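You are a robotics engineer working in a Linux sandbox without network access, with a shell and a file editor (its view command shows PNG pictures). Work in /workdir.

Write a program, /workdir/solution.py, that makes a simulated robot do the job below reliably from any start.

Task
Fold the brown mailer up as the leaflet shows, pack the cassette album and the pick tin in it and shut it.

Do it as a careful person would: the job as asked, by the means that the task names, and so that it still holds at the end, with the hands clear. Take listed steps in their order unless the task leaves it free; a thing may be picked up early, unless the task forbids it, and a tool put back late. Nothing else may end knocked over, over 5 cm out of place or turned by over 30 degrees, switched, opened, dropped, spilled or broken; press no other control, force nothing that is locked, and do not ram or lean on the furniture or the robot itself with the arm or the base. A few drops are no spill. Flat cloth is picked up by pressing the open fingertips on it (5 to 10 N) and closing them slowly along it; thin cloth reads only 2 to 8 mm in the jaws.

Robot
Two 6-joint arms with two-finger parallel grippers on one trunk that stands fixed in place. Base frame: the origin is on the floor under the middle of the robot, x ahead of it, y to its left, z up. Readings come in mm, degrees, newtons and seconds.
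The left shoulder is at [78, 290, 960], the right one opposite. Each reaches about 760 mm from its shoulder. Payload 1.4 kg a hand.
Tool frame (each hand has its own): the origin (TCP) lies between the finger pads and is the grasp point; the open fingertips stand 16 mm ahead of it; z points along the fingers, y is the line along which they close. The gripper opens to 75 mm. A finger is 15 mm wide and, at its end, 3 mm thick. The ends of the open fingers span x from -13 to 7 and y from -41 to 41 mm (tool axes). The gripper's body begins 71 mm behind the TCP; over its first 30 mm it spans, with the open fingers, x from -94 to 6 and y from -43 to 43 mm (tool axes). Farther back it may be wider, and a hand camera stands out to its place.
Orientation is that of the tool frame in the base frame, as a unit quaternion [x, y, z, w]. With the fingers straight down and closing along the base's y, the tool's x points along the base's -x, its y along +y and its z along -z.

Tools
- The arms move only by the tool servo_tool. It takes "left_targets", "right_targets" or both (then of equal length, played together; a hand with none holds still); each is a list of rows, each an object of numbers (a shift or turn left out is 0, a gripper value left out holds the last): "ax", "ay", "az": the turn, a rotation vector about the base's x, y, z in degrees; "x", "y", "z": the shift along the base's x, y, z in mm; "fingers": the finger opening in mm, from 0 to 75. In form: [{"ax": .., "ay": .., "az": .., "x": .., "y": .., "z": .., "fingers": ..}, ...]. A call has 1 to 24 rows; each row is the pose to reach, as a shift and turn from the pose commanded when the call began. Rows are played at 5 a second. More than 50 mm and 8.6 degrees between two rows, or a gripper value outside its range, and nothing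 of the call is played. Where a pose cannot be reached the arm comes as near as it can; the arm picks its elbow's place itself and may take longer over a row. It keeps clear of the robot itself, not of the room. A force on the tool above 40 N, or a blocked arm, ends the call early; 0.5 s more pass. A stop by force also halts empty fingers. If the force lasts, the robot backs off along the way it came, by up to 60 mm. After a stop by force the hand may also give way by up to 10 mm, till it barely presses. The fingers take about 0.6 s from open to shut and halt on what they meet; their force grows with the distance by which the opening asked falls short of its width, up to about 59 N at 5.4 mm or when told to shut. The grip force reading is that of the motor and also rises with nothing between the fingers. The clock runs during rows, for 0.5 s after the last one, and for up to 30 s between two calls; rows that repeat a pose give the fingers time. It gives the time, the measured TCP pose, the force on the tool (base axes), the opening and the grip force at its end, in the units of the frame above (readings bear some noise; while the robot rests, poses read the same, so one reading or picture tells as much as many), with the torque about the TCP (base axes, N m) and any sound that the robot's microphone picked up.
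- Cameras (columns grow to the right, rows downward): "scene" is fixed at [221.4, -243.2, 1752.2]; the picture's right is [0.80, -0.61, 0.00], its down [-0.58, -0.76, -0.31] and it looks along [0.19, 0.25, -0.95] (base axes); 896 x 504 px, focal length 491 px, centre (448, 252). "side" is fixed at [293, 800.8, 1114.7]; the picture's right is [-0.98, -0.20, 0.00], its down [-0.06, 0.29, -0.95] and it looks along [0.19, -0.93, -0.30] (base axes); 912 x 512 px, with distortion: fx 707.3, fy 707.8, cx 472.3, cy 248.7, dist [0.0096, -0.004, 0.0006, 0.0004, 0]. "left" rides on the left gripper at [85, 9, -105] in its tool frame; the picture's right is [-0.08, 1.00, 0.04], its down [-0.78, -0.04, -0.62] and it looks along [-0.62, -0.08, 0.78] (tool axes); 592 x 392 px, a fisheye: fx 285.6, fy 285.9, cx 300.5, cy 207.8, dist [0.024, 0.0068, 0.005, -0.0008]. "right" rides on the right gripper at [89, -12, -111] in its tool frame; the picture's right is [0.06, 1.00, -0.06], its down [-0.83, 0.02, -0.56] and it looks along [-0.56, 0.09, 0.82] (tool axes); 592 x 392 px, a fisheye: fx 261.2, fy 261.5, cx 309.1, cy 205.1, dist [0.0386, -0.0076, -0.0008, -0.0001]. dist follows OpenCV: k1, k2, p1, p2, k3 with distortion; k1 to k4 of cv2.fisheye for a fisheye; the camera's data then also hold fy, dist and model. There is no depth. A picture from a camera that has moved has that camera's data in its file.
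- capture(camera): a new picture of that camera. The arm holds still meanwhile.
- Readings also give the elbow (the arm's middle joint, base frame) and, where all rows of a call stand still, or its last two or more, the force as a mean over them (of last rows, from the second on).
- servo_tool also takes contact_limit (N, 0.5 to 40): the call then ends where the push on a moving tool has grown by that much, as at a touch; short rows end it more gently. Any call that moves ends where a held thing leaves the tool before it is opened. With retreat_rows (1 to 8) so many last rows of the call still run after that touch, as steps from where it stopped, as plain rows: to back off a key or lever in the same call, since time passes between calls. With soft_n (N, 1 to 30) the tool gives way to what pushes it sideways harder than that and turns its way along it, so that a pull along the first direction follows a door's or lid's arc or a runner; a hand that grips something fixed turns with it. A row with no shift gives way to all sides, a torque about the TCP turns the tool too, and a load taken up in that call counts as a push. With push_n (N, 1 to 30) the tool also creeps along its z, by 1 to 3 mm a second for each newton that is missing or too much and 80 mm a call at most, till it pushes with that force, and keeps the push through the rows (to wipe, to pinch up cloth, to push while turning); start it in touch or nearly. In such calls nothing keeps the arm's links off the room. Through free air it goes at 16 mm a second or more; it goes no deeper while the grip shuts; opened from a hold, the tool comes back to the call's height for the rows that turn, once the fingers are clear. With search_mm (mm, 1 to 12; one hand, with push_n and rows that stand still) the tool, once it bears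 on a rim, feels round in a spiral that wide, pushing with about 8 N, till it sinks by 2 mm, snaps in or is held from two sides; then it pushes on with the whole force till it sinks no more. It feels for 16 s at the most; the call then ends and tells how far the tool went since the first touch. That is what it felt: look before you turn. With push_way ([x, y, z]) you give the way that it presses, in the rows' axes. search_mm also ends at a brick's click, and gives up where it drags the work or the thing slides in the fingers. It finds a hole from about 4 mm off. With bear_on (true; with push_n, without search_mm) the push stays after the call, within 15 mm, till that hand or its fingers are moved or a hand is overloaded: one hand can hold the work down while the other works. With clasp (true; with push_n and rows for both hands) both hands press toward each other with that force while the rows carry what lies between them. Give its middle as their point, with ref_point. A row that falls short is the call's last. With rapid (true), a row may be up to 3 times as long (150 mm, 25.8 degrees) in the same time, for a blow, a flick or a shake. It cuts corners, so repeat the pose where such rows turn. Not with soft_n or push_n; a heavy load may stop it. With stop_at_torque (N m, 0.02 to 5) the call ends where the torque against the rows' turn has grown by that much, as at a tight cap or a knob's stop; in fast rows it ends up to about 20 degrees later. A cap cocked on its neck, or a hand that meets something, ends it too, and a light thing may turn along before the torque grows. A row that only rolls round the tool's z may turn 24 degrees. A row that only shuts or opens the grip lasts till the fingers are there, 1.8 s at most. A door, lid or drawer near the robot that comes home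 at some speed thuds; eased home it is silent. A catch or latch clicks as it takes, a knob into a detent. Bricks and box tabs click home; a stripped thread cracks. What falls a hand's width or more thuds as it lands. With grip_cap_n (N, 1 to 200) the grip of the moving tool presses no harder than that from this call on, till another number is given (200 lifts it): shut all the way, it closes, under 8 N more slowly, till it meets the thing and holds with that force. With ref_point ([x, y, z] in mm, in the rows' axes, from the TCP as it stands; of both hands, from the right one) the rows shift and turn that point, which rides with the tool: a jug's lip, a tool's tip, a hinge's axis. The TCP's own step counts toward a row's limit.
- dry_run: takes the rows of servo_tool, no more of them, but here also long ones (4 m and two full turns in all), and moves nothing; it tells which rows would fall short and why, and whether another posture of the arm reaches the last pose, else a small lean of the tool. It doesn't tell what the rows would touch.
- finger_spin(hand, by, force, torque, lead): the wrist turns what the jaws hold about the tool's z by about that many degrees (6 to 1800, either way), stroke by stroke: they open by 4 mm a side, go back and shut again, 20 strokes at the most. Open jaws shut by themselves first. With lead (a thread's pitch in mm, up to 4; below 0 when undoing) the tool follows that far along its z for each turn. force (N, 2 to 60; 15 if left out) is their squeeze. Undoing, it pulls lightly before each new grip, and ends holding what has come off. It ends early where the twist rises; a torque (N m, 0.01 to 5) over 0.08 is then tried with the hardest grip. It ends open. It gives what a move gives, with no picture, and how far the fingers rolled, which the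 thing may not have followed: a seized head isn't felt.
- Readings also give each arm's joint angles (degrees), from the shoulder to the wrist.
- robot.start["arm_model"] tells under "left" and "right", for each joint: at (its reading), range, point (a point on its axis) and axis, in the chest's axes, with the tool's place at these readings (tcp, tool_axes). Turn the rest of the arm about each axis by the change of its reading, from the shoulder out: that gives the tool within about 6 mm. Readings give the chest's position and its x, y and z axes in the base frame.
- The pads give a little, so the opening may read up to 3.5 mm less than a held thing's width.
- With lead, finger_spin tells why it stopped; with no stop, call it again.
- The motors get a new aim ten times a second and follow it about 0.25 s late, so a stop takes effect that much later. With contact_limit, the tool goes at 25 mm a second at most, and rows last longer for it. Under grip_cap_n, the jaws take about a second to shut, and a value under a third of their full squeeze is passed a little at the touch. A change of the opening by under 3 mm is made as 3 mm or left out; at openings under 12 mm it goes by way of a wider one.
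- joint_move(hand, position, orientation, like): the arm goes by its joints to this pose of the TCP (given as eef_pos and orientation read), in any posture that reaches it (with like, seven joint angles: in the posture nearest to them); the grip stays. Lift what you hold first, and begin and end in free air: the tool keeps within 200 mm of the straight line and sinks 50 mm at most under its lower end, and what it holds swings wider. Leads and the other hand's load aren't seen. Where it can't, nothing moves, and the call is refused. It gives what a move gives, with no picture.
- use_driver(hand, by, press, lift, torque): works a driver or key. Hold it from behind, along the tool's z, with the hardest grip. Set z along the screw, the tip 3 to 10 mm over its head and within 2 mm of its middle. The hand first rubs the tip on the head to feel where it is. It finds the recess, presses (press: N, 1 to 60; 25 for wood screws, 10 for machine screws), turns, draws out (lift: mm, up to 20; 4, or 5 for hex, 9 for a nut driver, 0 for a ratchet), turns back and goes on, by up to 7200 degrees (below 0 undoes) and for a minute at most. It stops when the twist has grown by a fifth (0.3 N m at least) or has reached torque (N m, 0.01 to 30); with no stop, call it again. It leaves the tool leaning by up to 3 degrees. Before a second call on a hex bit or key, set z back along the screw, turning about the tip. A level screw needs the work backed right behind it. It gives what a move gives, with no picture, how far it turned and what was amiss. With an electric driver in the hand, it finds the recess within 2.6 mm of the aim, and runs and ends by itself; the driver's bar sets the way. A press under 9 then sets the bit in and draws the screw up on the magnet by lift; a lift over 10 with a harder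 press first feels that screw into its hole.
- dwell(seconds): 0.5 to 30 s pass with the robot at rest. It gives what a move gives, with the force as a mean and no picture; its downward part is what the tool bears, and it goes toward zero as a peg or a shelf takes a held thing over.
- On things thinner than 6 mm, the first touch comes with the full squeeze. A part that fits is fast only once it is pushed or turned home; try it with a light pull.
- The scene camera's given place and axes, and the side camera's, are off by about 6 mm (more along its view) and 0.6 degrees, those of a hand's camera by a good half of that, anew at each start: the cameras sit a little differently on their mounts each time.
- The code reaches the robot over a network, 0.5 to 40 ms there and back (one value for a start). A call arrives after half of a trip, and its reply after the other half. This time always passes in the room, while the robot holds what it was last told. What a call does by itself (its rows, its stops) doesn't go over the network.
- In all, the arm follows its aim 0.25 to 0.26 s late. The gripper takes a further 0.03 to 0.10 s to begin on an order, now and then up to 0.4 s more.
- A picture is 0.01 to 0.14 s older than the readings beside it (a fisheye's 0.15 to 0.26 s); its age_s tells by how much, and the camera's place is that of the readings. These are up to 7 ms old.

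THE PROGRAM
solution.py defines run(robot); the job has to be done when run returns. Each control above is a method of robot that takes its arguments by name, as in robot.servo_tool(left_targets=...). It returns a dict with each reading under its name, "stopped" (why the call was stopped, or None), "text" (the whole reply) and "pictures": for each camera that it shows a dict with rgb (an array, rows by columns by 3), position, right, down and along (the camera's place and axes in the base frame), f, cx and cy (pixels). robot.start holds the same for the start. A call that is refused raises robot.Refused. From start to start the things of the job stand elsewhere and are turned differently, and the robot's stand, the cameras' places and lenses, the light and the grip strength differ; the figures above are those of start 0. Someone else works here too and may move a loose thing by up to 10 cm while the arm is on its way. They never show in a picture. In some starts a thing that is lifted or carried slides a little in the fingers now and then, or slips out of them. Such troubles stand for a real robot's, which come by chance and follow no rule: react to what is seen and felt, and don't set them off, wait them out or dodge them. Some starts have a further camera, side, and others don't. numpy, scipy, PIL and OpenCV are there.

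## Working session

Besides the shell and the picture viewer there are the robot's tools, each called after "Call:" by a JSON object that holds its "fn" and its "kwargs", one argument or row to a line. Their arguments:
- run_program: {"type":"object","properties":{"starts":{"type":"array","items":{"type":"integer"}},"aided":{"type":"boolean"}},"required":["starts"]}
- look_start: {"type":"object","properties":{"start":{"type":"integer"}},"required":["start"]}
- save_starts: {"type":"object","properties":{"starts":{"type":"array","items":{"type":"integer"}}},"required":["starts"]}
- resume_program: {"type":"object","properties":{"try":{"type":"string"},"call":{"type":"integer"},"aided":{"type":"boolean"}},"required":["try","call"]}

Start 0 reads:
t: 0.0
left_eef_pos: [302.8, 145.5, 970.7]
left_orientation: [0.004, 1.0, 0.002, 0.004]
left_wrist_force: [0.3, -0.5, -0.2]
left_wrist_torque: [-0.01, 0.0, 0.01]
left_finger_gap: 75.1
left_grip_force: 0.0
left_joint angles: [28.6, 11.4, 0.0, 94.0, 74.2, 90.4, 28.1]
left_elbow: [123.0, 265.1, 1219.0]
right_eef_pos: [265.4, -458.6, 970.2]
right_orientation: [0.006, 1.0, -0.003, -0.002]
right_wrist_force: [0.4, -0.1, -0.7]
right_wrist_torque: [-0.01, 0.02, -0.01]
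right_finger_gap: 75.1
right_grip_force: 0.0
right_joint angles: [-32.2, 5.2, 0.0, 101.5, 73.3, 90.4, -31.6]
right_elbow: [97.2, -323.0, 1223.1]
chest position: [-0.2, 0.2, 960.0]
chest axes: [[1.0, -0.0003, 0.0], [0.0003, 1.0, 0.0], [0.0, 0.0, 1.0]]
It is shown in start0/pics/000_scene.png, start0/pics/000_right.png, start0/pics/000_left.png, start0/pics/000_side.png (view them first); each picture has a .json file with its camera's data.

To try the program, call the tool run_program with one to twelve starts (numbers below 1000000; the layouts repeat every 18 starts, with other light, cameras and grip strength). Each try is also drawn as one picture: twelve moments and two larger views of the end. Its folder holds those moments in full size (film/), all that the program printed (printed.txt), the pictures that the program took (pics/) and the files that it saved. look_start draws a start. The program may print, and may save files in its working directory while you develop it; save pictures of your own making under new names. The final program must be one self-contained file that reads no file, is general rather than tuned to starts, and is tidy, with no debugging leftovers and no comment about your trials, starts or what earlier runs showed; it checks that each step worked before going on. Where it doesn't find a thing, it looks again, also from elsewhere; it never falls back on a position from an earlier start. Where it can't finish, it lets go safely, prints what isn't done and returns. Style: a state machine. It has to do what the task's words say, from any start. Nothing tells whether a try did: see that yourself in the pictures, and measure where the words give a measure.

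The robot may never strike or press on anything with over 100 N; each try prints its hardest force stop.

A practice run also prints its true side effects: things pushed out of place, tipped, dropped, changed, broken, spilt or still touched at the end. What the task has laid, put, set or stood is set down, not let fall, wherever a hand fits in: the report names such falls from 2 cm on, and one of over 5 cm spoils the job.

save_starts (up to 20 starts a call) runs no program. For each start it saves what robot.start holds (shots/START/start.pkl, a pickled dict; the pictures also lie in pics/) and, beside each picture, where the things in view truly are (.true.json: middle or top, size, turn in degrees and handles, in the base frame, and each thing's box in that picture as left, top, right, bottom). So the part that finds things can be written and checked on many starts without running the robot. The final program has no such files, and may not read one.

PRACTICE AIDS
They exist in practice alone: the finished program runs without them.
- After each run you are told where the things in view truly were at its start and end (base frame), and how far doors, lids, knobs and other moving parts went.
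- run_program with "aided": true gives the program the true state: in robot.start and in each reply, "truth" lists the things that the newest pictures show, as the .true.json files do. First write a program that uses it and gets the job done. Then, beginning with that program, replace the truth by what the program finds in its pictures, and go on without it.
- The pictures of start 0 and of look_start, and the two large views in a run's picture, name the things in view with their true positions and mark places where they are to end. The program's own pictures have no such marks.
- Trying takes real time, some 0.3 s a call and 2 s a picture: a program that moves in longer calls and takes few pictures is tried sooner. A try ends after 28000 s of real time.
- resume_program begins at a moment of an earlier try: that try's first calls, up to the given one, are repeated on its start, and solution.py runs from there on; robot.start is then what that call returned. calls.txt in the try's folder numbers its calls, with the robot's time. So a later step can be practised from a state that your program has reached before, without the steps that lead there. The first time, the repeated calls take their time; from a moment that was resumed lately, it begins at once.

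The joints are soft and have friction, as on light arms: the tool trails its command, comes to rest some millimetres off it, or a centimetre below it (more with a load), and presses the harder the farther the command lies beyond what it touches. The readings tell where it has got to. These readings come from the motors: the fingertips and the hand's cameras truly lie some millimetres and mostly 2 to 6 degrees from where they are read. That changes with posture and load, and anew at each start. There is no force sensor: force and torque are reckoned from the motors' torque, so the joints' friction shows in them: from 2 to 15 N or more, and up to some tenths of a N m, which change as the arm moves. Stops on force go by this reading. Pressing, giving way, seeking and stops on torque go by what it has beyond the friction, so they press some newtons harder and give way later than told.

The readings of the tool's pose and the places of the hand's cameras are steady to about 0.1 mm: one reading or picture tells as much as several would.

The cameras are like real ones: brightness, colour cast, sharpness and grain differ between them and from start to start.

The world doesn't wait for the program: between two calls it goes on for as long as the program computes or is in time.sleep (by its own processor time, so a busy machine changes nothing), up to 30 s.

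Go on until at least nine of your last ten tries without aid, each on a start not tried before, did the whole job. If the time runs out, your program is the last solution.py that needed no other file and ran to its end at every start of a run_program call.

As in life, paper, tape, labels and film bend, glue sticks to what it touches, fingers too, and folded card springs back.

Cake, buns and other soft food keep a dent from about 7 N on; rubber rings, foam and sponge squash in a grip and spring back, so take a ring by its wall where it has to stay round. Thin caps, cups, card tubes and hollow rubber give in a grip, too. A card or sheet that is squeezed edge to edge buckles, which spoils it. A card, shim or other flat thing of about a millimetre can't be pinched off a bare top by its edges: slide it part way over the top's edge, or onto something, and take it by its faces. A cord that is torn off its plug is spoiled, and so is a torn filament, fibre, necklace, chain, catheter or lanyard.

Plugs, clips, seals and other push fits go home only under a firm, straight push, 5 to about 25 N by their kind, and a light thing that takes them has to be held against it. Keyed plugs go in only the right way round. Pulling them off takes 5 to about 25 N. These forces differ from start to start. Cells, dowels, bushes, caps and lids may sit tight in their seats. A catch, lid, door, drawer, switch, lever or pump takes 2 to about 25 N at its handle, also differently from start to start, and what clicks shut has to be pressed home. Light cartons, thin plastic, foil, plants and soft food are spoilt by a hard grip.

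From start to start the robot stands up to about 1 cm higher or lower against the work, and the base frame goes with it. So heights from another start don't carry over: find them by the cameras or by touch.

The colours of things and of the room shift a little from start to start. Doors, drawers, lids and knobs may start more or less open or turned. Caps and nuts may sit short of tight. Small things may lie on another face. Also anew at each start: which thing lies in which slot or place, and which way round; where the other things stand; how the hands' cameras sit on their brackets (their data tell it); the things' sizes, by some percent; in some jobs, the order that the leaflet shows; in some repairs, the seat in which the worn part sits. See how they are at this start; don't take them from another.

```bash
cd /workdir && ls -laR . | head -50 && cat start0/pics/*.json
```

```text
.:
total 16
drwxr-xr-x  4 agent agent 4096 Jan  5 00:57 .
drwxr-xr-x 22 root  root  4096 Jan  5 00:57 ..
drwxr-xr-x  2 agent agent 4096 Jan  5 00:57 pics
drwxr-xr-x  3 agent agent 4096 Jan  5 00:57 start0

./pics:
total 8
drwxr-xr-x 2 agent agent 4096 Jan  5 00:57 .
drwxr-xr-x 4 agent agent 4096 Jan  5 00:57 ..

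./start0:
total 12
drwxr-xr-x 3 agent agent 4096 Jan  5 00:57 .
drwxr-xr-x 4 agent agent 4096 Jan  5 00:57 ..
drwxr-xr-x 2 agent agent 4096 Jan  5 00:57 pics

./start0/pics:
total 2252
drwxr-xr-x 2 agent agent   4096 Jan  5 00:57 .
drwxr-xr-x 3 agent agent   4096 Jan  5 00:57 ..
-rw-r--r-- 1 agent agent    272 Jan  1  1970 000_left.json
-rw-r--r-- 1 agent agent 365835 Jan  1  1970 000_left.png
-rw-r--r-- 1 agent agent    275 Jan  1  1970 000_right.json
-rw-r--r-- 1 agent agent 371809 Jan  1  1970 000_right.png
-rw-r--r-- 1 agent agent    195 Jan  1  1970 000_scene.json
-rw-r--r-- 1 agent agent 763268 Jan  1  1970 000_scene.png
-rw-r--r-- 1 agent agent    271 Jan  1  1970 000_side.json
-rw-r--r-- 1 agent agent 772375 Jan  1  1970 000_side.png
{"position": [216.7, 154.1, 1075.0], "right": [0.0903, 0.9951, -0.0396], "down": [0.7749, -0.0453, 0.6306], "along": [0.6256, -0.0877, -0.7751], "f": 285.6, "cx": 300.5, "cy": 207.8, "fy": 285.9, "dist": [0.024, 0.0068, 0.005, -0.0008], "model": "fisheye", "age_s": 0.255}{"position": [176.5, -468.4, 1081.0], "right": [-0.0504, 0.9971, 0.0555], "down": [0.8277, 0.0106, 0.5611], "along": [0.5589, 0.0742, -0.8258], "f": 261.2, "cx": 309.1, "cy": 205.1, "fy": 261.5, "dist": [0.0386, -0.0076, -0.0008, -0.0001], "model": "fisheye", "age_s": 0.183}{"position": [221.4, -243.2, 1752.2], "right": [0.7955, -0.606, 0.0], "down": [-0.5763, -0.7565, -0.309], "along": [0.1873, 0.2458, -0.9511], "f": 490.7, "cx": 448.0, "cy": 252.0, "age_s": 0.097}{"position": [293.0, 800.8, 1114.7], "right": [-0.9794, -0.2022, 0.0], "down": [-0.0608, 0.2946, -0.9537], "along": [0.1928, -0.934, -0.3008], "f": 707.3, "cx": 472.3, "cy": 248.7, "fy": 707.8, "dist": [0.0096, -0.004, 0.0006, 0.0004, 0], "model": "radial", "age_s": 0.1}
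```

View /workdir/start0/pics/000_scene.png

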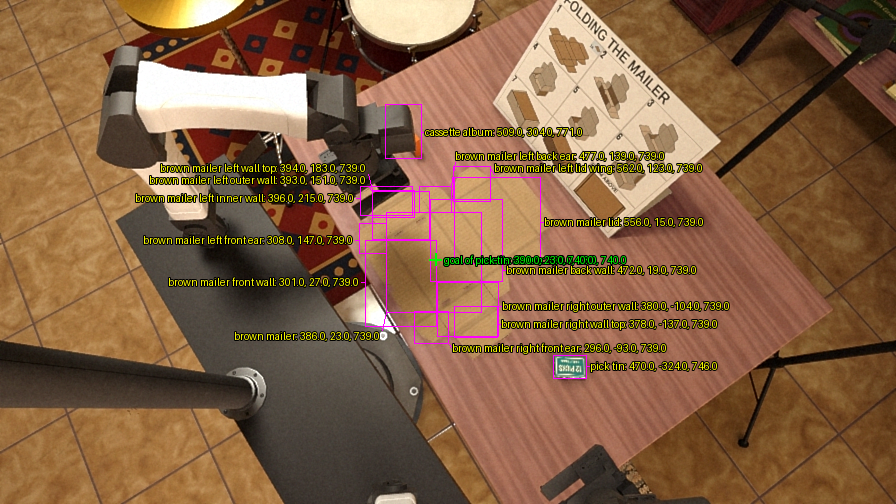

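View /workdir/start0/pics/000_right.png

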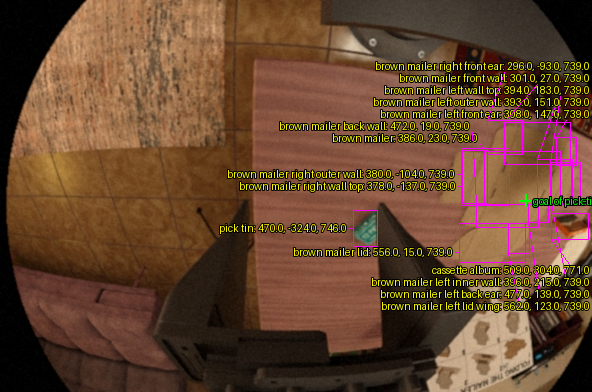

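View /workdir/start0/pics/000_left.png

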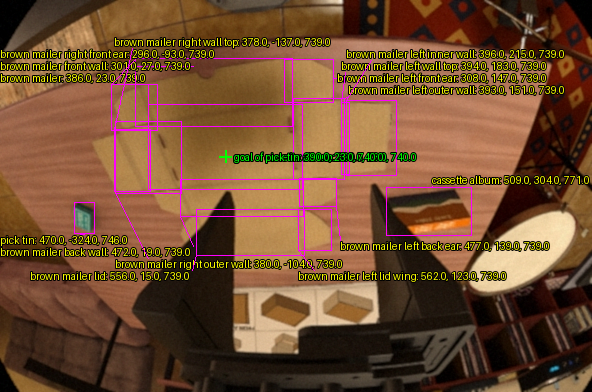

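View /workdir/start0/pics/000_side.png

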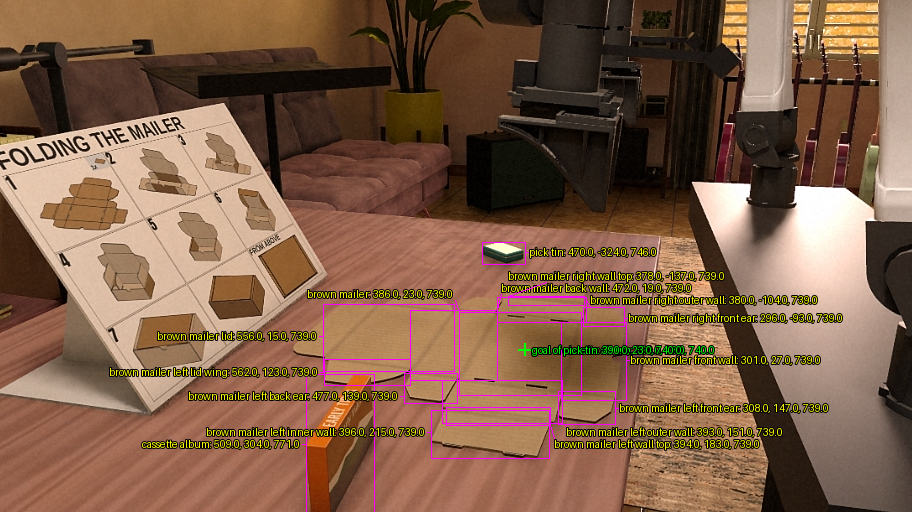

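Call:
{"fn": "save_starts", "kwargs": {
  "starts": [0,1,2,3,4,5,6,7,8,9,10,11,12,13,14,15,16,17]
}}

```text
shots/0: start.pkl, pics/000_scene.true.json, pics/000_right.true.json, pics/000_left.true.json, pics/000_side.true.json
shots/1: start.pkl, pics/000_scene.true.json, pics/000_right.true.json, pics/000_left.true.json, pics/000_side.true.json
shots/2: start.pkl, pics/000_scene.true.json, pics/000_right.true.json, pics/000_left.true.json, pics/000_side.true.json
shots/3: start.pkl, pics/000_scene.true.json, pics/000_right.true.json, pics/000_left.true.json, pics/000_side.true.json
shots/4: start.pkl, pics/000_scene.true.json, pics/000_right.true.json, pics/000_left.true.json, pics/000_side.true.json
shots/5: start.pkl, pics/000_scene.true.json, pics/000_right.true.json, pics/000_left.true.json, pics/000_side.true.json
shots/6: start.pkl, pics/000_scene.true.json, pics/000_right.true.json, pics/000_left.true.json, pics/000_side.true.json
shots/7: start.pkl, pics/000_scene.true.json, pics/000_right.true.json, pics/000_left.true.json, pics/000_side.true.json
shots/8: start.pkl, pics/000_scene.true.json, pics/000_right.true.json, pics/000_left.true.json, pics/000_side.true.json
shots/9: start.pkl, pics/000_scene.true.json, pics/000_right.true.json, pics/000_left.true.json, pics/000_side.true.json
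shots/10: start.pkl, pics/000_scene.true.json, pics/000_right.true.json, pics/000_left.true.json, pics/000_side.true.json
shots/11: start.pkl, pics/000_scene.true.json, pics/000_right.true.json, pics/000_left.true.json, pics/000_side.true.json
shots/12: start.pkl, pics/000_scene.true.json, pics/000_right.true.json, pics/000_left.true.json, pics/000_side.true.json
shots/13: start.pkl, pics/000_scene.true.json, pics/000_right.true.json, pics/000_left.true.json, pics/000_side.true.json
shots/14: start.pkl, pics/000_scene.true.json, pics/000_right.true.json, pics/000_left.true.json, pics/000_side.true.json
shots/15: start.pkl, pics/000_scene.true.json, pics/000_right.true.json, pics/000_left.true.json, pics/000_side.true.json
shots/16: start.pkl, pics/000_scene.true.json, pics/000_right.true.json, pics/000_left.true.json, pics/000_side.true.json
shots/17: start.pkl, pics/000_scene.true.json, pics/000_right.true.json, pics/000_left.true.json, pics/000_side.true.json
```

```bash
cd /workdir && ls -R shots | head -40; nproc; free -g; python3 -c "import sys; print(sys.version)"; pip list 2>/dev/null | head -80
```

```text
shots:
0
1
10
11
12
13
14
15
16
17
2
3
4
5
6
7
8
9

shots/0:
pics
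start.pkl

shots/0/pics:
000_left.json
000_left.png
000_left.true.json
000_right.json
000_right.png
000_right.true.json
000_scene.json
000_scene.png
000_scene.true.json
000_side.json
000_side.png
000_side.true.json

shots/1:
pics
2
               total        used        free      shared  buff/cache   available
Mem:               3           0           3           0           0           3
Swap:              0           0           0
3.13.15 (main, Aug  5 2026, 12:25:43) [GCC 15.3.0]
```

```bash
cd /workdir && python3 -c "
import json,pickle
for c in ['scene','left','right','side']:
    d=json.load(open(f'shots/0/pics/000_{c}.true.json'))
    print(c, type(d))
    for t in (d if isinstance(d,list) else d.items()): print(t)
s=pickle.load(open('shots/0/start.pkl','rb'))
for k,v in s.items():
    if k!='pictures': print(k,':',v)
print({k:{a:(b if a!='rgb' else b.shape) for a,b in v.items()} for k,v in s['pictures'].items()})
import numpy, scipy, cv2, PIL
print(numpy.__version__, scipy.__version__, cv2.__version__, PIL.__version__)
"; python3 -c "import matplotlib"; python3 -c "import mujoco"; which gcc g++
```

```text
scene <class 'dict'>
('time_s', 0.0)
('things', [{'name': 'brown mailer', 'centre': [386.0, 23.0, 739.0], 'size': [196.0, 113.0, 3.0], 'yaw': -93.0, 'tilt': 0, 'foot_top_z': [737.0, 740.0], 'box': [386, 212, 481, 312]}, {'name': 'cassette album', 'centre': [509.0, 304.0, 771.0], 'size': [118.0, 17.0, 68.0], 'yaw': -88.0, 'tilt': 0, 'foot_top_z': [737.0, 805.0], 'box': [385, 104, 421, 158]}, {'name': 'brown mailer inside', 'top': [390.0, 23.0, 740.0], 'size': [152.0, 86.0], 'yaw': -93.0}, {'name': 'pick tin', 'centre': [470.0, -324.0, 746.0], 'size': [62.0, 41.0, 17.0], 'yaw': 140.0, 'tilt': 0, 'foot_top_z': [737.0, 754.0], 'box': [553, 355, 586, 378]}, {'name':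 'brown mailer left front ear', 'centre': [308.0, 147.0, 739.0], 'handles': [[313.0, 167.0, 739.0]], 'moves': 'turns', 'axis': [1.0, -0.05, 0.0], 'pivot': [305.0, 122.0, 739.0], 'now': -0.0, 'shut_open': [90.0, 0.0], 'box': [359, 223, 386, 253]}, {'name': 'brown mailer left outer wall', 'centre': [393.0, 151.0, 739.0], 'moves': 'turns', 'axis': [1.0, -0.05, 0.0], 'pivot': [391.0, 121.0, 739.0], 'now': -0.0, 'shut_open': [90.0, 0.0], 'box': [372, 191, 429, 239]}, {'name': 'brown mailer left wall top', 'centre': [394.0, 183.0, 739.0], 'moves': 'turns', 'axis': [1.0, -0.05, 0.0], 'pivot': [394.0, 180.0, 739.0], 'now': 0.0, 'shut_open': [90.0, 0.0], 'box': [372, 190, 414, 217]}, {'name': 'brown mailer front wall', 'centre': [301.0, 27.0, 739.0], 'moves': 'turns', 'axis': [0.05, 1.0, 0.0], 'pivot': [330.0, 26.0, 739.0], 'now': 0.0, 'shut_open': [90.0, 0.0], 'box': [365, 240, 436, 326]}, {'name': 'brown mailer left inner wall', 'centre': [396.0, 215.0, 739.0], 'handles': [[397.0, 236.0, 739.0]], 'moves': 'turns', 'axis': [1.0, -0.05, 0.0], 'pivot': [395.0, 186.0, 739.0], 'now': 0.0, 'shut_open': [90.0, 0.0], 'box': [360, 186, 412, 215]}, {'name': 'brown mailer left back ear', 'centre': [477.0, 139.0, 739.0], 'handles': [[474.0, 159.0, 739.0]], 'moves': 'turns', 'axis': [1.0, -0.05, 0.0], 'pivot': [477.0, 114.0, 739.0], 'now': 0.0, 'shut_open': [90.0, 0.0], 'box': [419, 186, 451, 212]}, {'name': 'brown mailer back wall', 'centre': [472.0, 19.0, 739.0], 'moves': 'turns', 'axis': [-0.05, -1.0, 0.0], 'pivot': [443.0, 20.0, 739.0], 'now': -0.0, 'shut_open': [90.0, 0.0], 'box': [430, 199, 502, 281]}, {'name': 'brown mailer right front ear', 'centre': [296.0, -93.0, 739.0], 'handles': [[299.0, -113.0, 739.0]], 'moves': 'turns', 'axis': [-1.0, 0.05, 0.0], 'pivot': [295.0, -67.0, 739.0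], 'now': -0.0, 'shut_open': [90.0, 0.0], 'box': [414, 311, 448, 343]}, {'name': 'brown mailer right outer wall', 'centre': [380.0, -104.0, 739.0], 'moves': 'turns', 'axis': [-1.0, 0.05, 0.0], 'pivot': [382.0, -75.0, 739.0], 'now': -0.0, 'shut_open': [90.0, 0.0], 'box': [437, 282, 498, 336]}, {'name': 'brown mailer left lid wing', 'centre': [562.0, 123.0, 739.0], 'handles': [[575.0, 142.0, 739.0]], 'moves': 'turns', 'axis': [1.0, -0.05, 0.0], 'pivot': [559.0, 102.0, 739.0], 'now': 0.0, 'shut_open': [90.0, 0.0], 'box': [453, 166, 490, 201]}, {'name': 'brown mailer lid', 'centre': [556.0, 15.0, 739.0], 'moves': 'turns', 'axis': [-0.05, -1.0, 0.0], 'pivot': [501.0, 17.0, 739.0], 'now': -0.0, 'shut_open': [90.0, 0.0], 'box': [454, 177, 540, 263]}, {'name': 'brown mailer right wall top', 'centre': [378.0, -137.0, 739.0], 'moves': 'turns', 'axis': [-1.0, 0.05, 0.0], 'pivot': [379.0, -133.0, 739.0], 'now': 0.0, 'shut_open': [90.0, 0.0], 'box': [454, 306, 497, 337]}])
left <class 'dict'>
('time_s', 0.0)
('things', [{'name': 'brown mailer', 'centre': [386.0, 23.0, 739.0], 'size': [196.0, 113.0, 3.0], 'yaw': -93.0, 'tilt': 0, 'foot_top_z': [737.0, 740.0], 'box': [148, 104, 302, 189]}, {'name': 'cassette album', 'centre': [509.0, 304.0, 771.0], 'size': [118.0, 17.0, 68.0], 'yaw': -88.0, 'tilt': 0, 'foot_top_z': [737.0, 805.0], 'box': [386, 187, 471, 235]}, {'name': 'brown mailer inside', 'top': [390.0, 23.0, 740.0], 'size': [152.0, 86.0], 'yaw': -93.0}, {'name': 'pick tin', 'centre': [470.0, -324.0, 746.0], 'size': [62.0, 41.0, 17.0], 'yaw': 140.0, 'tilt': 0, 'foot_top_z': [737.0, 754.0], 'box': [74, 202, 94, 233]}, {'name': 'brown mailer left front ear', 'centre': [308.0, 147.0, 739.0], 'handles': [[313.0, 167.0, 739.0]], 'moves': 'turns', 'axis': [1.0, -0.05, 0.0], 'pivot': [305.0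, 122.0, 739.0], 'now': -0.0, 'shut_open': [90.0, 0.0], 'box': [284, 59, 333, 102]}, {'name': 'brown mailer left outer wall', 'centre': [393.0, 151.0, 739.0], 'moves': 'turns', 'axis': [1.0, -0.05, 0.0], 'pivot': [391.0, 121.0, 739.0], 'now': -0.0, 'shut_open': [90.0, 0.0], 'box': [293, 98, 344, 179]}, {'name': 'brown mailer left wall top', 'centre': [394.0, 183.0, 739.0], 'moves': 'turns', 'axis': [1.0, -0.05, 0.0], 'pivot': [394.0, 180.0, 739.0], 'now': 0.0, 'shut_open': [90.0, 0.0], 'box': [341, 102, 349, 174]}, {'name': 'brown mailer front wall', 'centre': [301.0, 27.0, 739.0], 'moves': 'turns', 'axis': [0.05, 1.0, 0.0], 'pivot': [330.0, 26.0, 739.0], 'now': 0.0, 'shut_open': [90.0, 0.0], 'box': [135, 58, 292, 126]}, {'name': 'brown mailer left inner wall', 'centre': [396.0, 215.0, 739.0], 'handles': [[397.0, 236.0, 739.0]], 'moves': 'turns', 'axis': [1.0, -0.05, 0.0], 'pivot': [395.0, 186.0, 739.0], 'now': 0.0, 'shut_open': [90.0, 0.0], 'box': [346, 100, 396, 175]}, {'name': 'brown mailer left back ear', 'centre': [477.0, 139.0, 739.0], 'handles': [[474.0, 159.0, 739.0]], 'moves': 'turns', 'axis': [1.0, -0.05, 0.0], 'pivot': [477.0, 114.0, 739.0], 'now': 0.0, 'shut_open': [90.0, 0.0], 'box': [299, 178, 336, 206]}, {'name': 'brown mailer back wall', 'centre': [472.0, 19.0, 739.0], 'moves': 'turns', 'axis': [-0.05, -1.0, 0.0], 'pivot': [443.0, 20.0, 739.0], 'now': -0.0, 'shut_open': [90.0, 0.0], 'box': [180, 179, 303, 216]}, {'name': 'brown mailer right front ear', 'centre': [296.0, -93.0, 739.0], 'handles': [[299.0, -113.0, 739.0]], 'moves': 'turns', 'axis': [-1.0, 0.05, 0.0], 'pivot': [295.0, -67.0, 739.0], 'now': -0.0, 'shut_open': [90.0, 0.0], 'box': [111, 84, 157, 130]}, {'name': 'brown mailer right outer wall', 'centre': [380.0, -104.0, 739.0], 'moves': 'turns',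 'axis': [-1.0, 0.05, 0.0], 'pivot': [382.0, -75.0, 739.0], 'now': -0.0, 'shut_open': [90.0, 0.0], 'box': [115, 121, 181, 193]}, {'name': 'brown mailer left lid wing', 'centre': [562.0, 123.0, 739.0], 'handles': [[575.0, 142.0, 739.0]], 'moves': 'turns', 'axis': [1.0, -0.05, 0.0], 'pivot': [559.0, 102.0, 739.0], 'now': 0.0, 'shut_open': [90.0, 0.0], 'box': [298, 209, 331, 250]}, {'name': 'brown mailer lid', 'centre': [556.0, 15.0, 739.0], 'moves': 'turns', 'axis': [-0.05, -1.0, 0.0], 'pivot': [501.0, 17.0, 739.0], 'now': -0.0, 'shut_open': [90.0, 0.0], 'box': [196, 209, 304, 255]}, {'name': 'brown mailer right wall top', 'centre': [378.0, -137.0, 739.0], 'moves': 'turns', 'axis': [-1.0, 0.05, 0.0], 'pivot': [379.0, -133.0, 739.0], 'now': 0.0, 'shut_open': [90.0, 0.0], 'box': [114, 129, 150, 191]}])
right <class 'dict'>
('time_s', 0.0)
('things', [{'name': 'brown mailer', 'centre': [386.0, 23.0, 739.0], 'size': [196.0, 113.0, 3.0], 'yaw': -93.0, 'tilt': 0, 'foot_top_z': [737.0, 740.0], 'box': [484, 151, 560, 204]}, {'name': 'cassette album', 'centre': [509.0, 304.0, 771.0], 'size': [118.0, 17.0, 68.0], 'yaw': -88.0, 'tilt': 0, 'foot_top_z': [737.0, 805.0], 'box': [551, 213, 588, 239]}, {'name': 'brown mailer inside', 'top': [390.0, 23.0, 740.0], 'size': [152.0, 86.0], 'yaw': -93.0}, {'name': 'pick tin', 'centre': [470.0, -324.0, 746.0], 'size': [62.0, 41.0, 17.0], 'yaw': 140.0, 'tilt': 0, 'foot_top_z': [737.0, 754.0], 'box': [353, 210, 377, 246]}, {'name': 'brown mailer left front ear', 'centre': [308.0, 147.0, 739.0], 'handles': [[313.0, 167.0, 739.0]], 'moves': 'turns', 'axis': [1.0, -0.05, 0.0], 'pivot': [305.0, 122.0, 739.0], 'now': -0.0, 'shut_open': [90.0, 0.0], 'box': [556, 137, 576, 165]}, {'name': 'brown mailer left outer wall', 'centre': [393.0, 151.0, 739.0], 'moves':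 'turns', 'axis': [1.0, -0.05, 0.0], 'pivot': [391.0, 121.0, 739.0], 'now': -0.0, 'shut_open': [90.0, 0.0], 'box': [537, 159, 572, 204]}, {'name': 'brown mailer left wall top', 'centre': [394.0, 183.0, 739.0], 'moves': 'turns', 'axis': [1.0, -0.05, 0.0], 'pivot': [394.0, 180.0, 739.0], 'now': 0.0, 'shut_open': [90.0, 0.0], 'box': [550, 162, 571, 203]}, {'name': 'brown mailer front wall', 'centre': [301.0, 27.0, 739.0], 'moves': 'turns', 'axis': [0.05, 1.0, 0.0], 'pivot': [330.0, 26.0, 739.0], 'now': 0.0, 'shut_open': [90.0, 0.0], 'box': [504, 122, 570, 164]}, {'name': 'brown mailer left inner wall', 'centre': [396.0, 215.0, 739.0], 'handles': [[397.0, 236.0, 739.0]], 'moves': 'turns', 'axis': [1.0, -0.05, 0.0], 'pivot': [395.0, 186.0, 739.0], 'now': 0.0, 'shut_open': [90.0, 0.0], 'box': [551, 162, 580, 203]}, {'name': 'brown mailer left back ear', 'centre': [477.0, 139.0, 739.0], 'handles': [[474.0, 159.0, 739.0]], 'moves': 'turns', 'axis': [1.0, -0.05, 0.0], 'pivot': [477.0, 114.0, 739.0], 'now': 0.0, 'shut_open': [90.0, 0.0], 'box': [528, 204, 548, 222]}, {'name': 'brown mailer back wall', 'centre': [472.0, 19.0, 739.0], 'moves': 'turns', 'axis': [-0.05, -1.0, 0.0], 'pivot': [443.0, 20.0, 739.0], 'now': -0.0, 'shut_open': [90.0, 0.0], 'box': [476, 204, 538, 227]}, {'name': 'brown mailer right front ear', 'centre': [296.0, -93.0, 739.0], 'handles': [[299.0, -113.0, 739.0]], 'moves': 'turns', 'axis': [-1.0, 0.05, 0.0], 'pivot': [295.0, -67.0, 739.0], 'now': -0.0, 'shut_open': [90.0, 0.0], 'box': [487, 120, 522, 154]}, {'name': 'brown mailer right outer wall', 'centre': [380.0, -104.0, 739.0], 'moves': 'turns', 'axis': [-1.0, 0.05, 0.0], 'pivot': [382.0, -75.0, 739.0], 'now': -0.0, 'shut_open': [90.0, 0.0], 'box': [461, 148, 509, 205]}, {'name': 'brown mailer left lid wing',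 'centre': [562.0, 123.0, 739.0], 'handles': [[575.0, 142.0, 739.0]], 'moves': 'turns', 'axis': [1.0, -0.05, 0.0], 'pivot': [559.0, 102.0, 739.0], 'now': 0.0, 'shut_open': [90.0, 0.0], 'box': [508, 223, 529, 253]}, {'name': 'brown mailer lid', 'centre': [556.0, 15.0, 739.0], 'moves': 'turns', 'axis': [-0.05, -1.0, 0.0], 'pivot': [501.0, 17.0, 739.0], 'now': -0.0, 'shut_open': [90.0, 0.0], 'box': [459, 223, 525, 262]}, {'name': 'brown mailer right wall top', 'centre': [378.0, -137.0, 739.0], 'moves': 'turns', 'axis': [-1.0, 0.05, 0.0], 'pivot': [379.0, -133.0, 739.0], 'now': 0.0, 'shut_open': [90.0, 0.0], 'box': [462, 150, 487, 203]}])
side <class 'dict'>
('time_s', 0.0)
('things', [{'name': 'brown mailer', 'centre': [386.0, 23.0, 739.0], 'size': [196.0, 113.0, 3.0], 'yaw': -93.0, 'tilt': 0, 'foot_top_z': [737.0, 740.0], 'box': [459, 312, 581, 395]}, {'name': 'cassette album', 'centre': [509.0, 304.0, 771.0], 'size': [118.0, 17.0, 68.0], 'yaw': -88.0, 'tilt': 0, 'foot_top_z': [737.0, 805.0], 'box': [306, 374, 374, 517]}, {'name': 'brown mailer inside', 'top': [390.0, 23.0, 740.0], 'size': [152.0, 86.0], 'yaw': -93.0}, {'name': 'pick tin', 'centre': [470.0, -324.0, 746.0], 'size': [62.0, 41.0, 17.0], 'yaw': 140.0, 'tilt': 0, 'foot_top_z': [737.0, 754.0], 'box': [482, 242, 525, 264]}, {'name': 'brown mailer left front ear', 'centre': [308.0, 147.0, 739.0], 'handles': [[313.0, 167.0, 739.0]], 'moves': 'turns', 'axis': [1.0, -0.05, 0.0], 'pivot': [305.0, 122.0, 739.0], 'now': -0.0, 'shut_open': [90.0, 0.0], 'box': [558, 391, 615, 424]}, {'name': 'brown mailer left outer wall', 'centre': [393.0, 151.0, 739.0], 'moves': 'turns', 'axis': [1.0, -0.05, 0.0], 'pivot': [391.0, 121.0, 739.0], 'now': -0.0, 'shut_open': [90.0, 0.0], 'box': [442, 380, 562, 423]}, {'name': 'brown mailer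 left wall top', 'centre': [394.0, 183.0, 739.0], 'moves': 'turns', 'axis': [1.0, -0.05, 0.0], 'pivot': [394.0, 180.0, 739.0], 'now': 0.0, 'shut_open': [90.0, 0.0], 'box': [446, 407, 550, 425]}, {'name': 'brown mailer front wall', 'centre': [301.0, 27.0, 739.0], 'moves': 'turns', 'axis': [0.05, 1.0, 0.0], 'pivot': [330.0, 26.0, 739.0], 'now': 0.0, 'shut_open': [90.0, 0.0], 'box': [561, 322, 626, 400]}, {'name': 'brown mailer left inner wall', 'centre': [396.0, 215.0, 739.0], 'handles': [[397.0, 236.0, 739.0]], 'moves': 'turns', 'axis': [1.0, -0.05, 0.0], 'pivot': [395.0, 186.0, 739.0], 'now': 0.0, 'shut_open': [90.0, 0.0], 'box': [431, 410, 549, 458]}, {'name': 'brown mailer left back ear', 'centre': [477.0, 139.0, 739.0], 'handles': [[474.0, 159.0, 739.0]], 'moves': 'turns', 'axis': [1.0, -0.05, 0.0], 'pivot': [477.0, 114.0, 739.0], 'now': 0.0, 'shut_open': [90.0, 0.0], 'box': [404, 373, 457, 403]}, {'name': 'brown mailer back wall', 'centre': [472.0, 19.0, 739.0], 'moves': 'turns', 'axis': [-0.05, -1.0, 0.0], 'pivot': [443.0, 20.0, 739.0], 'now': -0.0, 'shut_open': [90.0, 0.0], 'box': [410, 310, 497, 380]}, {'name': 'brown mailer right front ear', 'centre': [296.0, -93.0, 739.0], 'handles': [[299.0, -113.0, 739.0]], 'moves': 'turns', 'axis': [-1.0, 0.05, 0.0], 'pivot': [295.0, -67.0, 739.0], 'now': -0.0, 'shut_open': [90.0, 0.0], 'box': [583, 307, 624, 326]}, {'name': 'brown mailer right outer wall', 'centre': [380.0, -104.0, 739.0], 'moves': 'turns', 'axis': [-1.0, 0.05, 0.0], 'pivot': [382.0, -75.0, 739.0], 'now': -0.0, 'shut_open': [90.0, 0.0], 'box': [497, 297, 586, 322]}, {'name': 'brown mailer left lid wing', 'centre': [562.0, 123.0, 739.0], 'handles': [[575.0, 142.0, 739.0]], 'moves': 'turns', 'axis': [1.0, -0.05, 0.0], 'pivot': [559.0, 102.0, 739.0], 'now': 0.0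, 'shut_open': [90.0, 0.0], 'box': [324, 359, 410, 385]}, {'name': 'brown mailer lid', 'centre': [556.0, 15.0, 739.0], 'moves': 'turns', 'axis': [-0.05, -1.0, 0.0], 'pivot': [501.0, 17.0, 739.0], 'now': -0.0, 'shut_open': [90.0, 0.0], 'box': [323, 304, 454, 371]}, {'name': 'brown mailer right wall top', 'centre': [378.0, -137.0, 739.0], 'moves': 'turns', 'axis': [-1.0, 0.05, 0.0], 'pivot': [379.0, -133.0, 739.0], 'now': 0.0, 'shut_open': [90.0, 0.0], 'box': [508, 296, 584, 305]}])
stopped : None
text : t: 0.0
left_eef_pos: [302.8, 145.5, 970.7]
left_orientation: [0.004, 1.0, 0.002, 0.004]
left_wrist_force: [0.3, -0.5, -0.2]
left_wrist_torque: [-0.01, 0.0, 0.01]
left_finger_gap: 75.1
left_grip_force: 0.0
left_joint angles: [28.6, 11.4, 0.0, 94.0, 74.2, 90.4, 28.1]
left_elbow: [123.0, 265.1, 1219.0]
right_eef_pos: [265.4, -458.6, 970.2]
right_orientation: [0.006, 1.0, -0.003, -0.002]
right_wrist_force: [0.4, -0.1, -0.7]
right_wrist_torque: [-0.01, 0.02, -0.01]
right_finger_gap: 75.1
right_grip_force: 0.0
right_joint angles: [-32.2, 5.2, 0.0, 101.5, 73.3, 90.4, -31.6]
right_elbow: [97.2, -323.0, 1223.1]
chest position: [-0.2, 0.2, 960.0]
chest axes: [[1.0, -0.0003, 0.0], [0.0003, 1.0, 0.0], [0.0, 0.0, 1.0]]
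t : 0.0
left_eef_pos : [302.8, 145.5, 970.7]
left_orientation : [0.004, 1.0, 0.002, 0.004]
left_wrist_force : [0.3, -0.5, -0.2]
left_wrist_torque : [-0.01, 0.0, 0.01]
left_finger_gap : 75.1
left_grip_force : 0.0
left_joint angles : [28.6, 11.4, 0.0, 94.0, 74.2, 90.4, 28.1]
left_elbow : [123.0, 265.1, 1219.0]
right_eef_pos : [265.4, -458.6, 970.2]
right_orientation : [0.006, 1.0, -0.003, -0.002]
right_wrist_force : [0.4, -0.1, -0.7]
right_wrist_torque : [-0.01, 0.02, -0.01]
right_finger_gap : 75.1
right_grip_force : 0.0
right_joint angles : [-32.2, 5.2, 0.0, 101.5, 73.3, 90.4, -31.6]
right_elbow : [97.2, -323.0, 1223.1]
chest position : [-0.2, 0.2, 960.0]
chest axes : [[1.0, -0.0003, 0.0], [0.0003, 1.0, 0.0], [0.0, 0.0, 1.0]]
arm_model : {'left': {'at': [28.6, 11.41, 0.0, 94.03, 74.2, 90.4, 28.13], 'range': [[-148.0, 173.0], [-88.0, 118.0], [0.0, 0.0], [2.0, 175.0], [-88.0, 88.0], [2.0, 178.0], [-118.0, 118.0]], 'point': [[60.0, 300.0, -40.9], [77.5, 290.4, 0.0], [77.5, 290.4, 0.0], [123.4, 265.4, 258.8], [344.8, 144.7, 251.4], [379.9, 125.6, 177.7], [345.5, 144.6, 142.1]], 'axis': [[0.0, 0.0, -1.0], [0.4788, 0.8779, 0.0], [0.0, 0.0, 0.0], [0.4788, 0.8779, 0.0], [0.4788, 0.8779, 0.0], [0.8779, -0.4788, 0.0063], [-0.0088, -0.0031, 1.0]], 'slides': [False, False, False, False, False, False, False], 'tcp': [302.7, 145.4, 10.7], 'tool_axes': [[-0.9999, 0.0083, -0.0088], [0.0083, 1.0, 0.0031], [0.0088, 0.0031, -1.0]]}, 'right': {'at': [-32.24, 5.16, 0.0, 101.51, 73.31, 90.44, -31.6], 'range': [[-148.0, 173.0], [-88.0, 118.0], [0.0, 0.0], [2.0, 175.0], [-88.0, 88.0], [2.0, 178.0], [-118.0, 118.0]], 'point': [[60.0, -300.0, -40.9], [76.9, -310.6, 0.0], [76.9, -310.6, 0.0], [97.0, -323.3, 262.9], [310.1, -457.7, 250.1], [343.5, -478.8, 176.2], [310.0, -458.0, 140.8]], 'axis': [[0.0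, 0.0, 1.0], [0.5335, 0.8458, 0.0], [0.0, 0.0, 0.0], [0.5335, 0.8458, 0.0], [0.5335, 0.8458, 0.0], [-0.8458, 0.5335, -0.0004], [-0.0038, -0.0068, -1.0]], 'slides': [False, False, False, False, False, False, False], 'tcp': [265.5, -458.4, 10.0], 'tool_axes': [[-0.9999, 0.0113, 0.0037], [0.0113, 0.9999, -0.0068], [-0.0038, -0.0068, -1.0]]}}
{'scene': {'position': array([ 221.4, -243.2, 1752.2]), 'right': array([ 0.7955, -0.606 ,  0.    ]), 'down': array([-0.5763, -0.7565, -0.309 ]), 'along': array([ 0.1873,  0.2458, -0.9511]), 'f': 490.7, 'cx': 448.0, 'cy': 252.0, 'age_s': 0.097, 'rgb': (504, 896, 3)}, 'right': {'position': array([ 176.5, -468.4, 1081. ]), 'right': array([-0.0504,  0.9971,  0.0555]), 'down': array([0.8277, 0.0106, 0.5611]), 'along': array([ 0.5589,  0.0742, -0.8258]), 'f': 261.2, 'cx': 309.1, 'cy': 205.1, 'fy': 261.5, 'dist': array([ 0.0386, -0.0076, -0.0008, -0.0001]), 'model': 'fisheye', 'age_s': 0.183, 'rgb': (392, 592, 3)}, 'left': {'position': array([ 216.7,  154.1, 1075. ]), 'right': array([ 0.0903,  0.9951, -0.0396]), 'down': array([ 0.7749, -0.0453,  0.6306]), 'along': array([ 0.6256, -0.0877, -0.7751]), 'f': 285.6, 'cx': 300.5, 'cy': 207.8, 'fy': 285.9, 'dist': array([ 0.024 ,  0.0068,  0.005 , -0.0008]), 'model': 'fisheye', 'age_s': 0.255, 'rgb': (392, 592, 3)}, 'side': {'position': array([ 293. ,  800.8, 1114.7]), 'right': array([-0.9794, -0.2022,  0.    ]), 'down': array([-0.0608,  0.2946, -0.9537]), 'along': array([ 0.1928, -0.934 , -0.3008]), 'f': 707.3, 'cx': 472.3, 'cy': 248.7, 'fy': 707.8, 'dist': array([ 0.0096, -0.004 ,  0.0006,  0.0004,  0.    ]), 'model': 'radial', 'age_s': 0.1, 'rgb': (512, 912, 3)}}
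2.3.5 1.16.1 4.12.0 12.3.0Traceback (most recent call last):
  File "<string>", line 1, in <module>
    import matplotlib
ModuleNotFoundError: No module named 'matplotlib'
which: no gcc in (/usr/local/sbin:/usr/local/bin:/usr/sbin:/usr/bin:/sbin:/bin)
which: no g++ in (/usr/local/sbin:/usr/local/bin:/usr/sbin:/usr/bin:/sbin:/bin)
```

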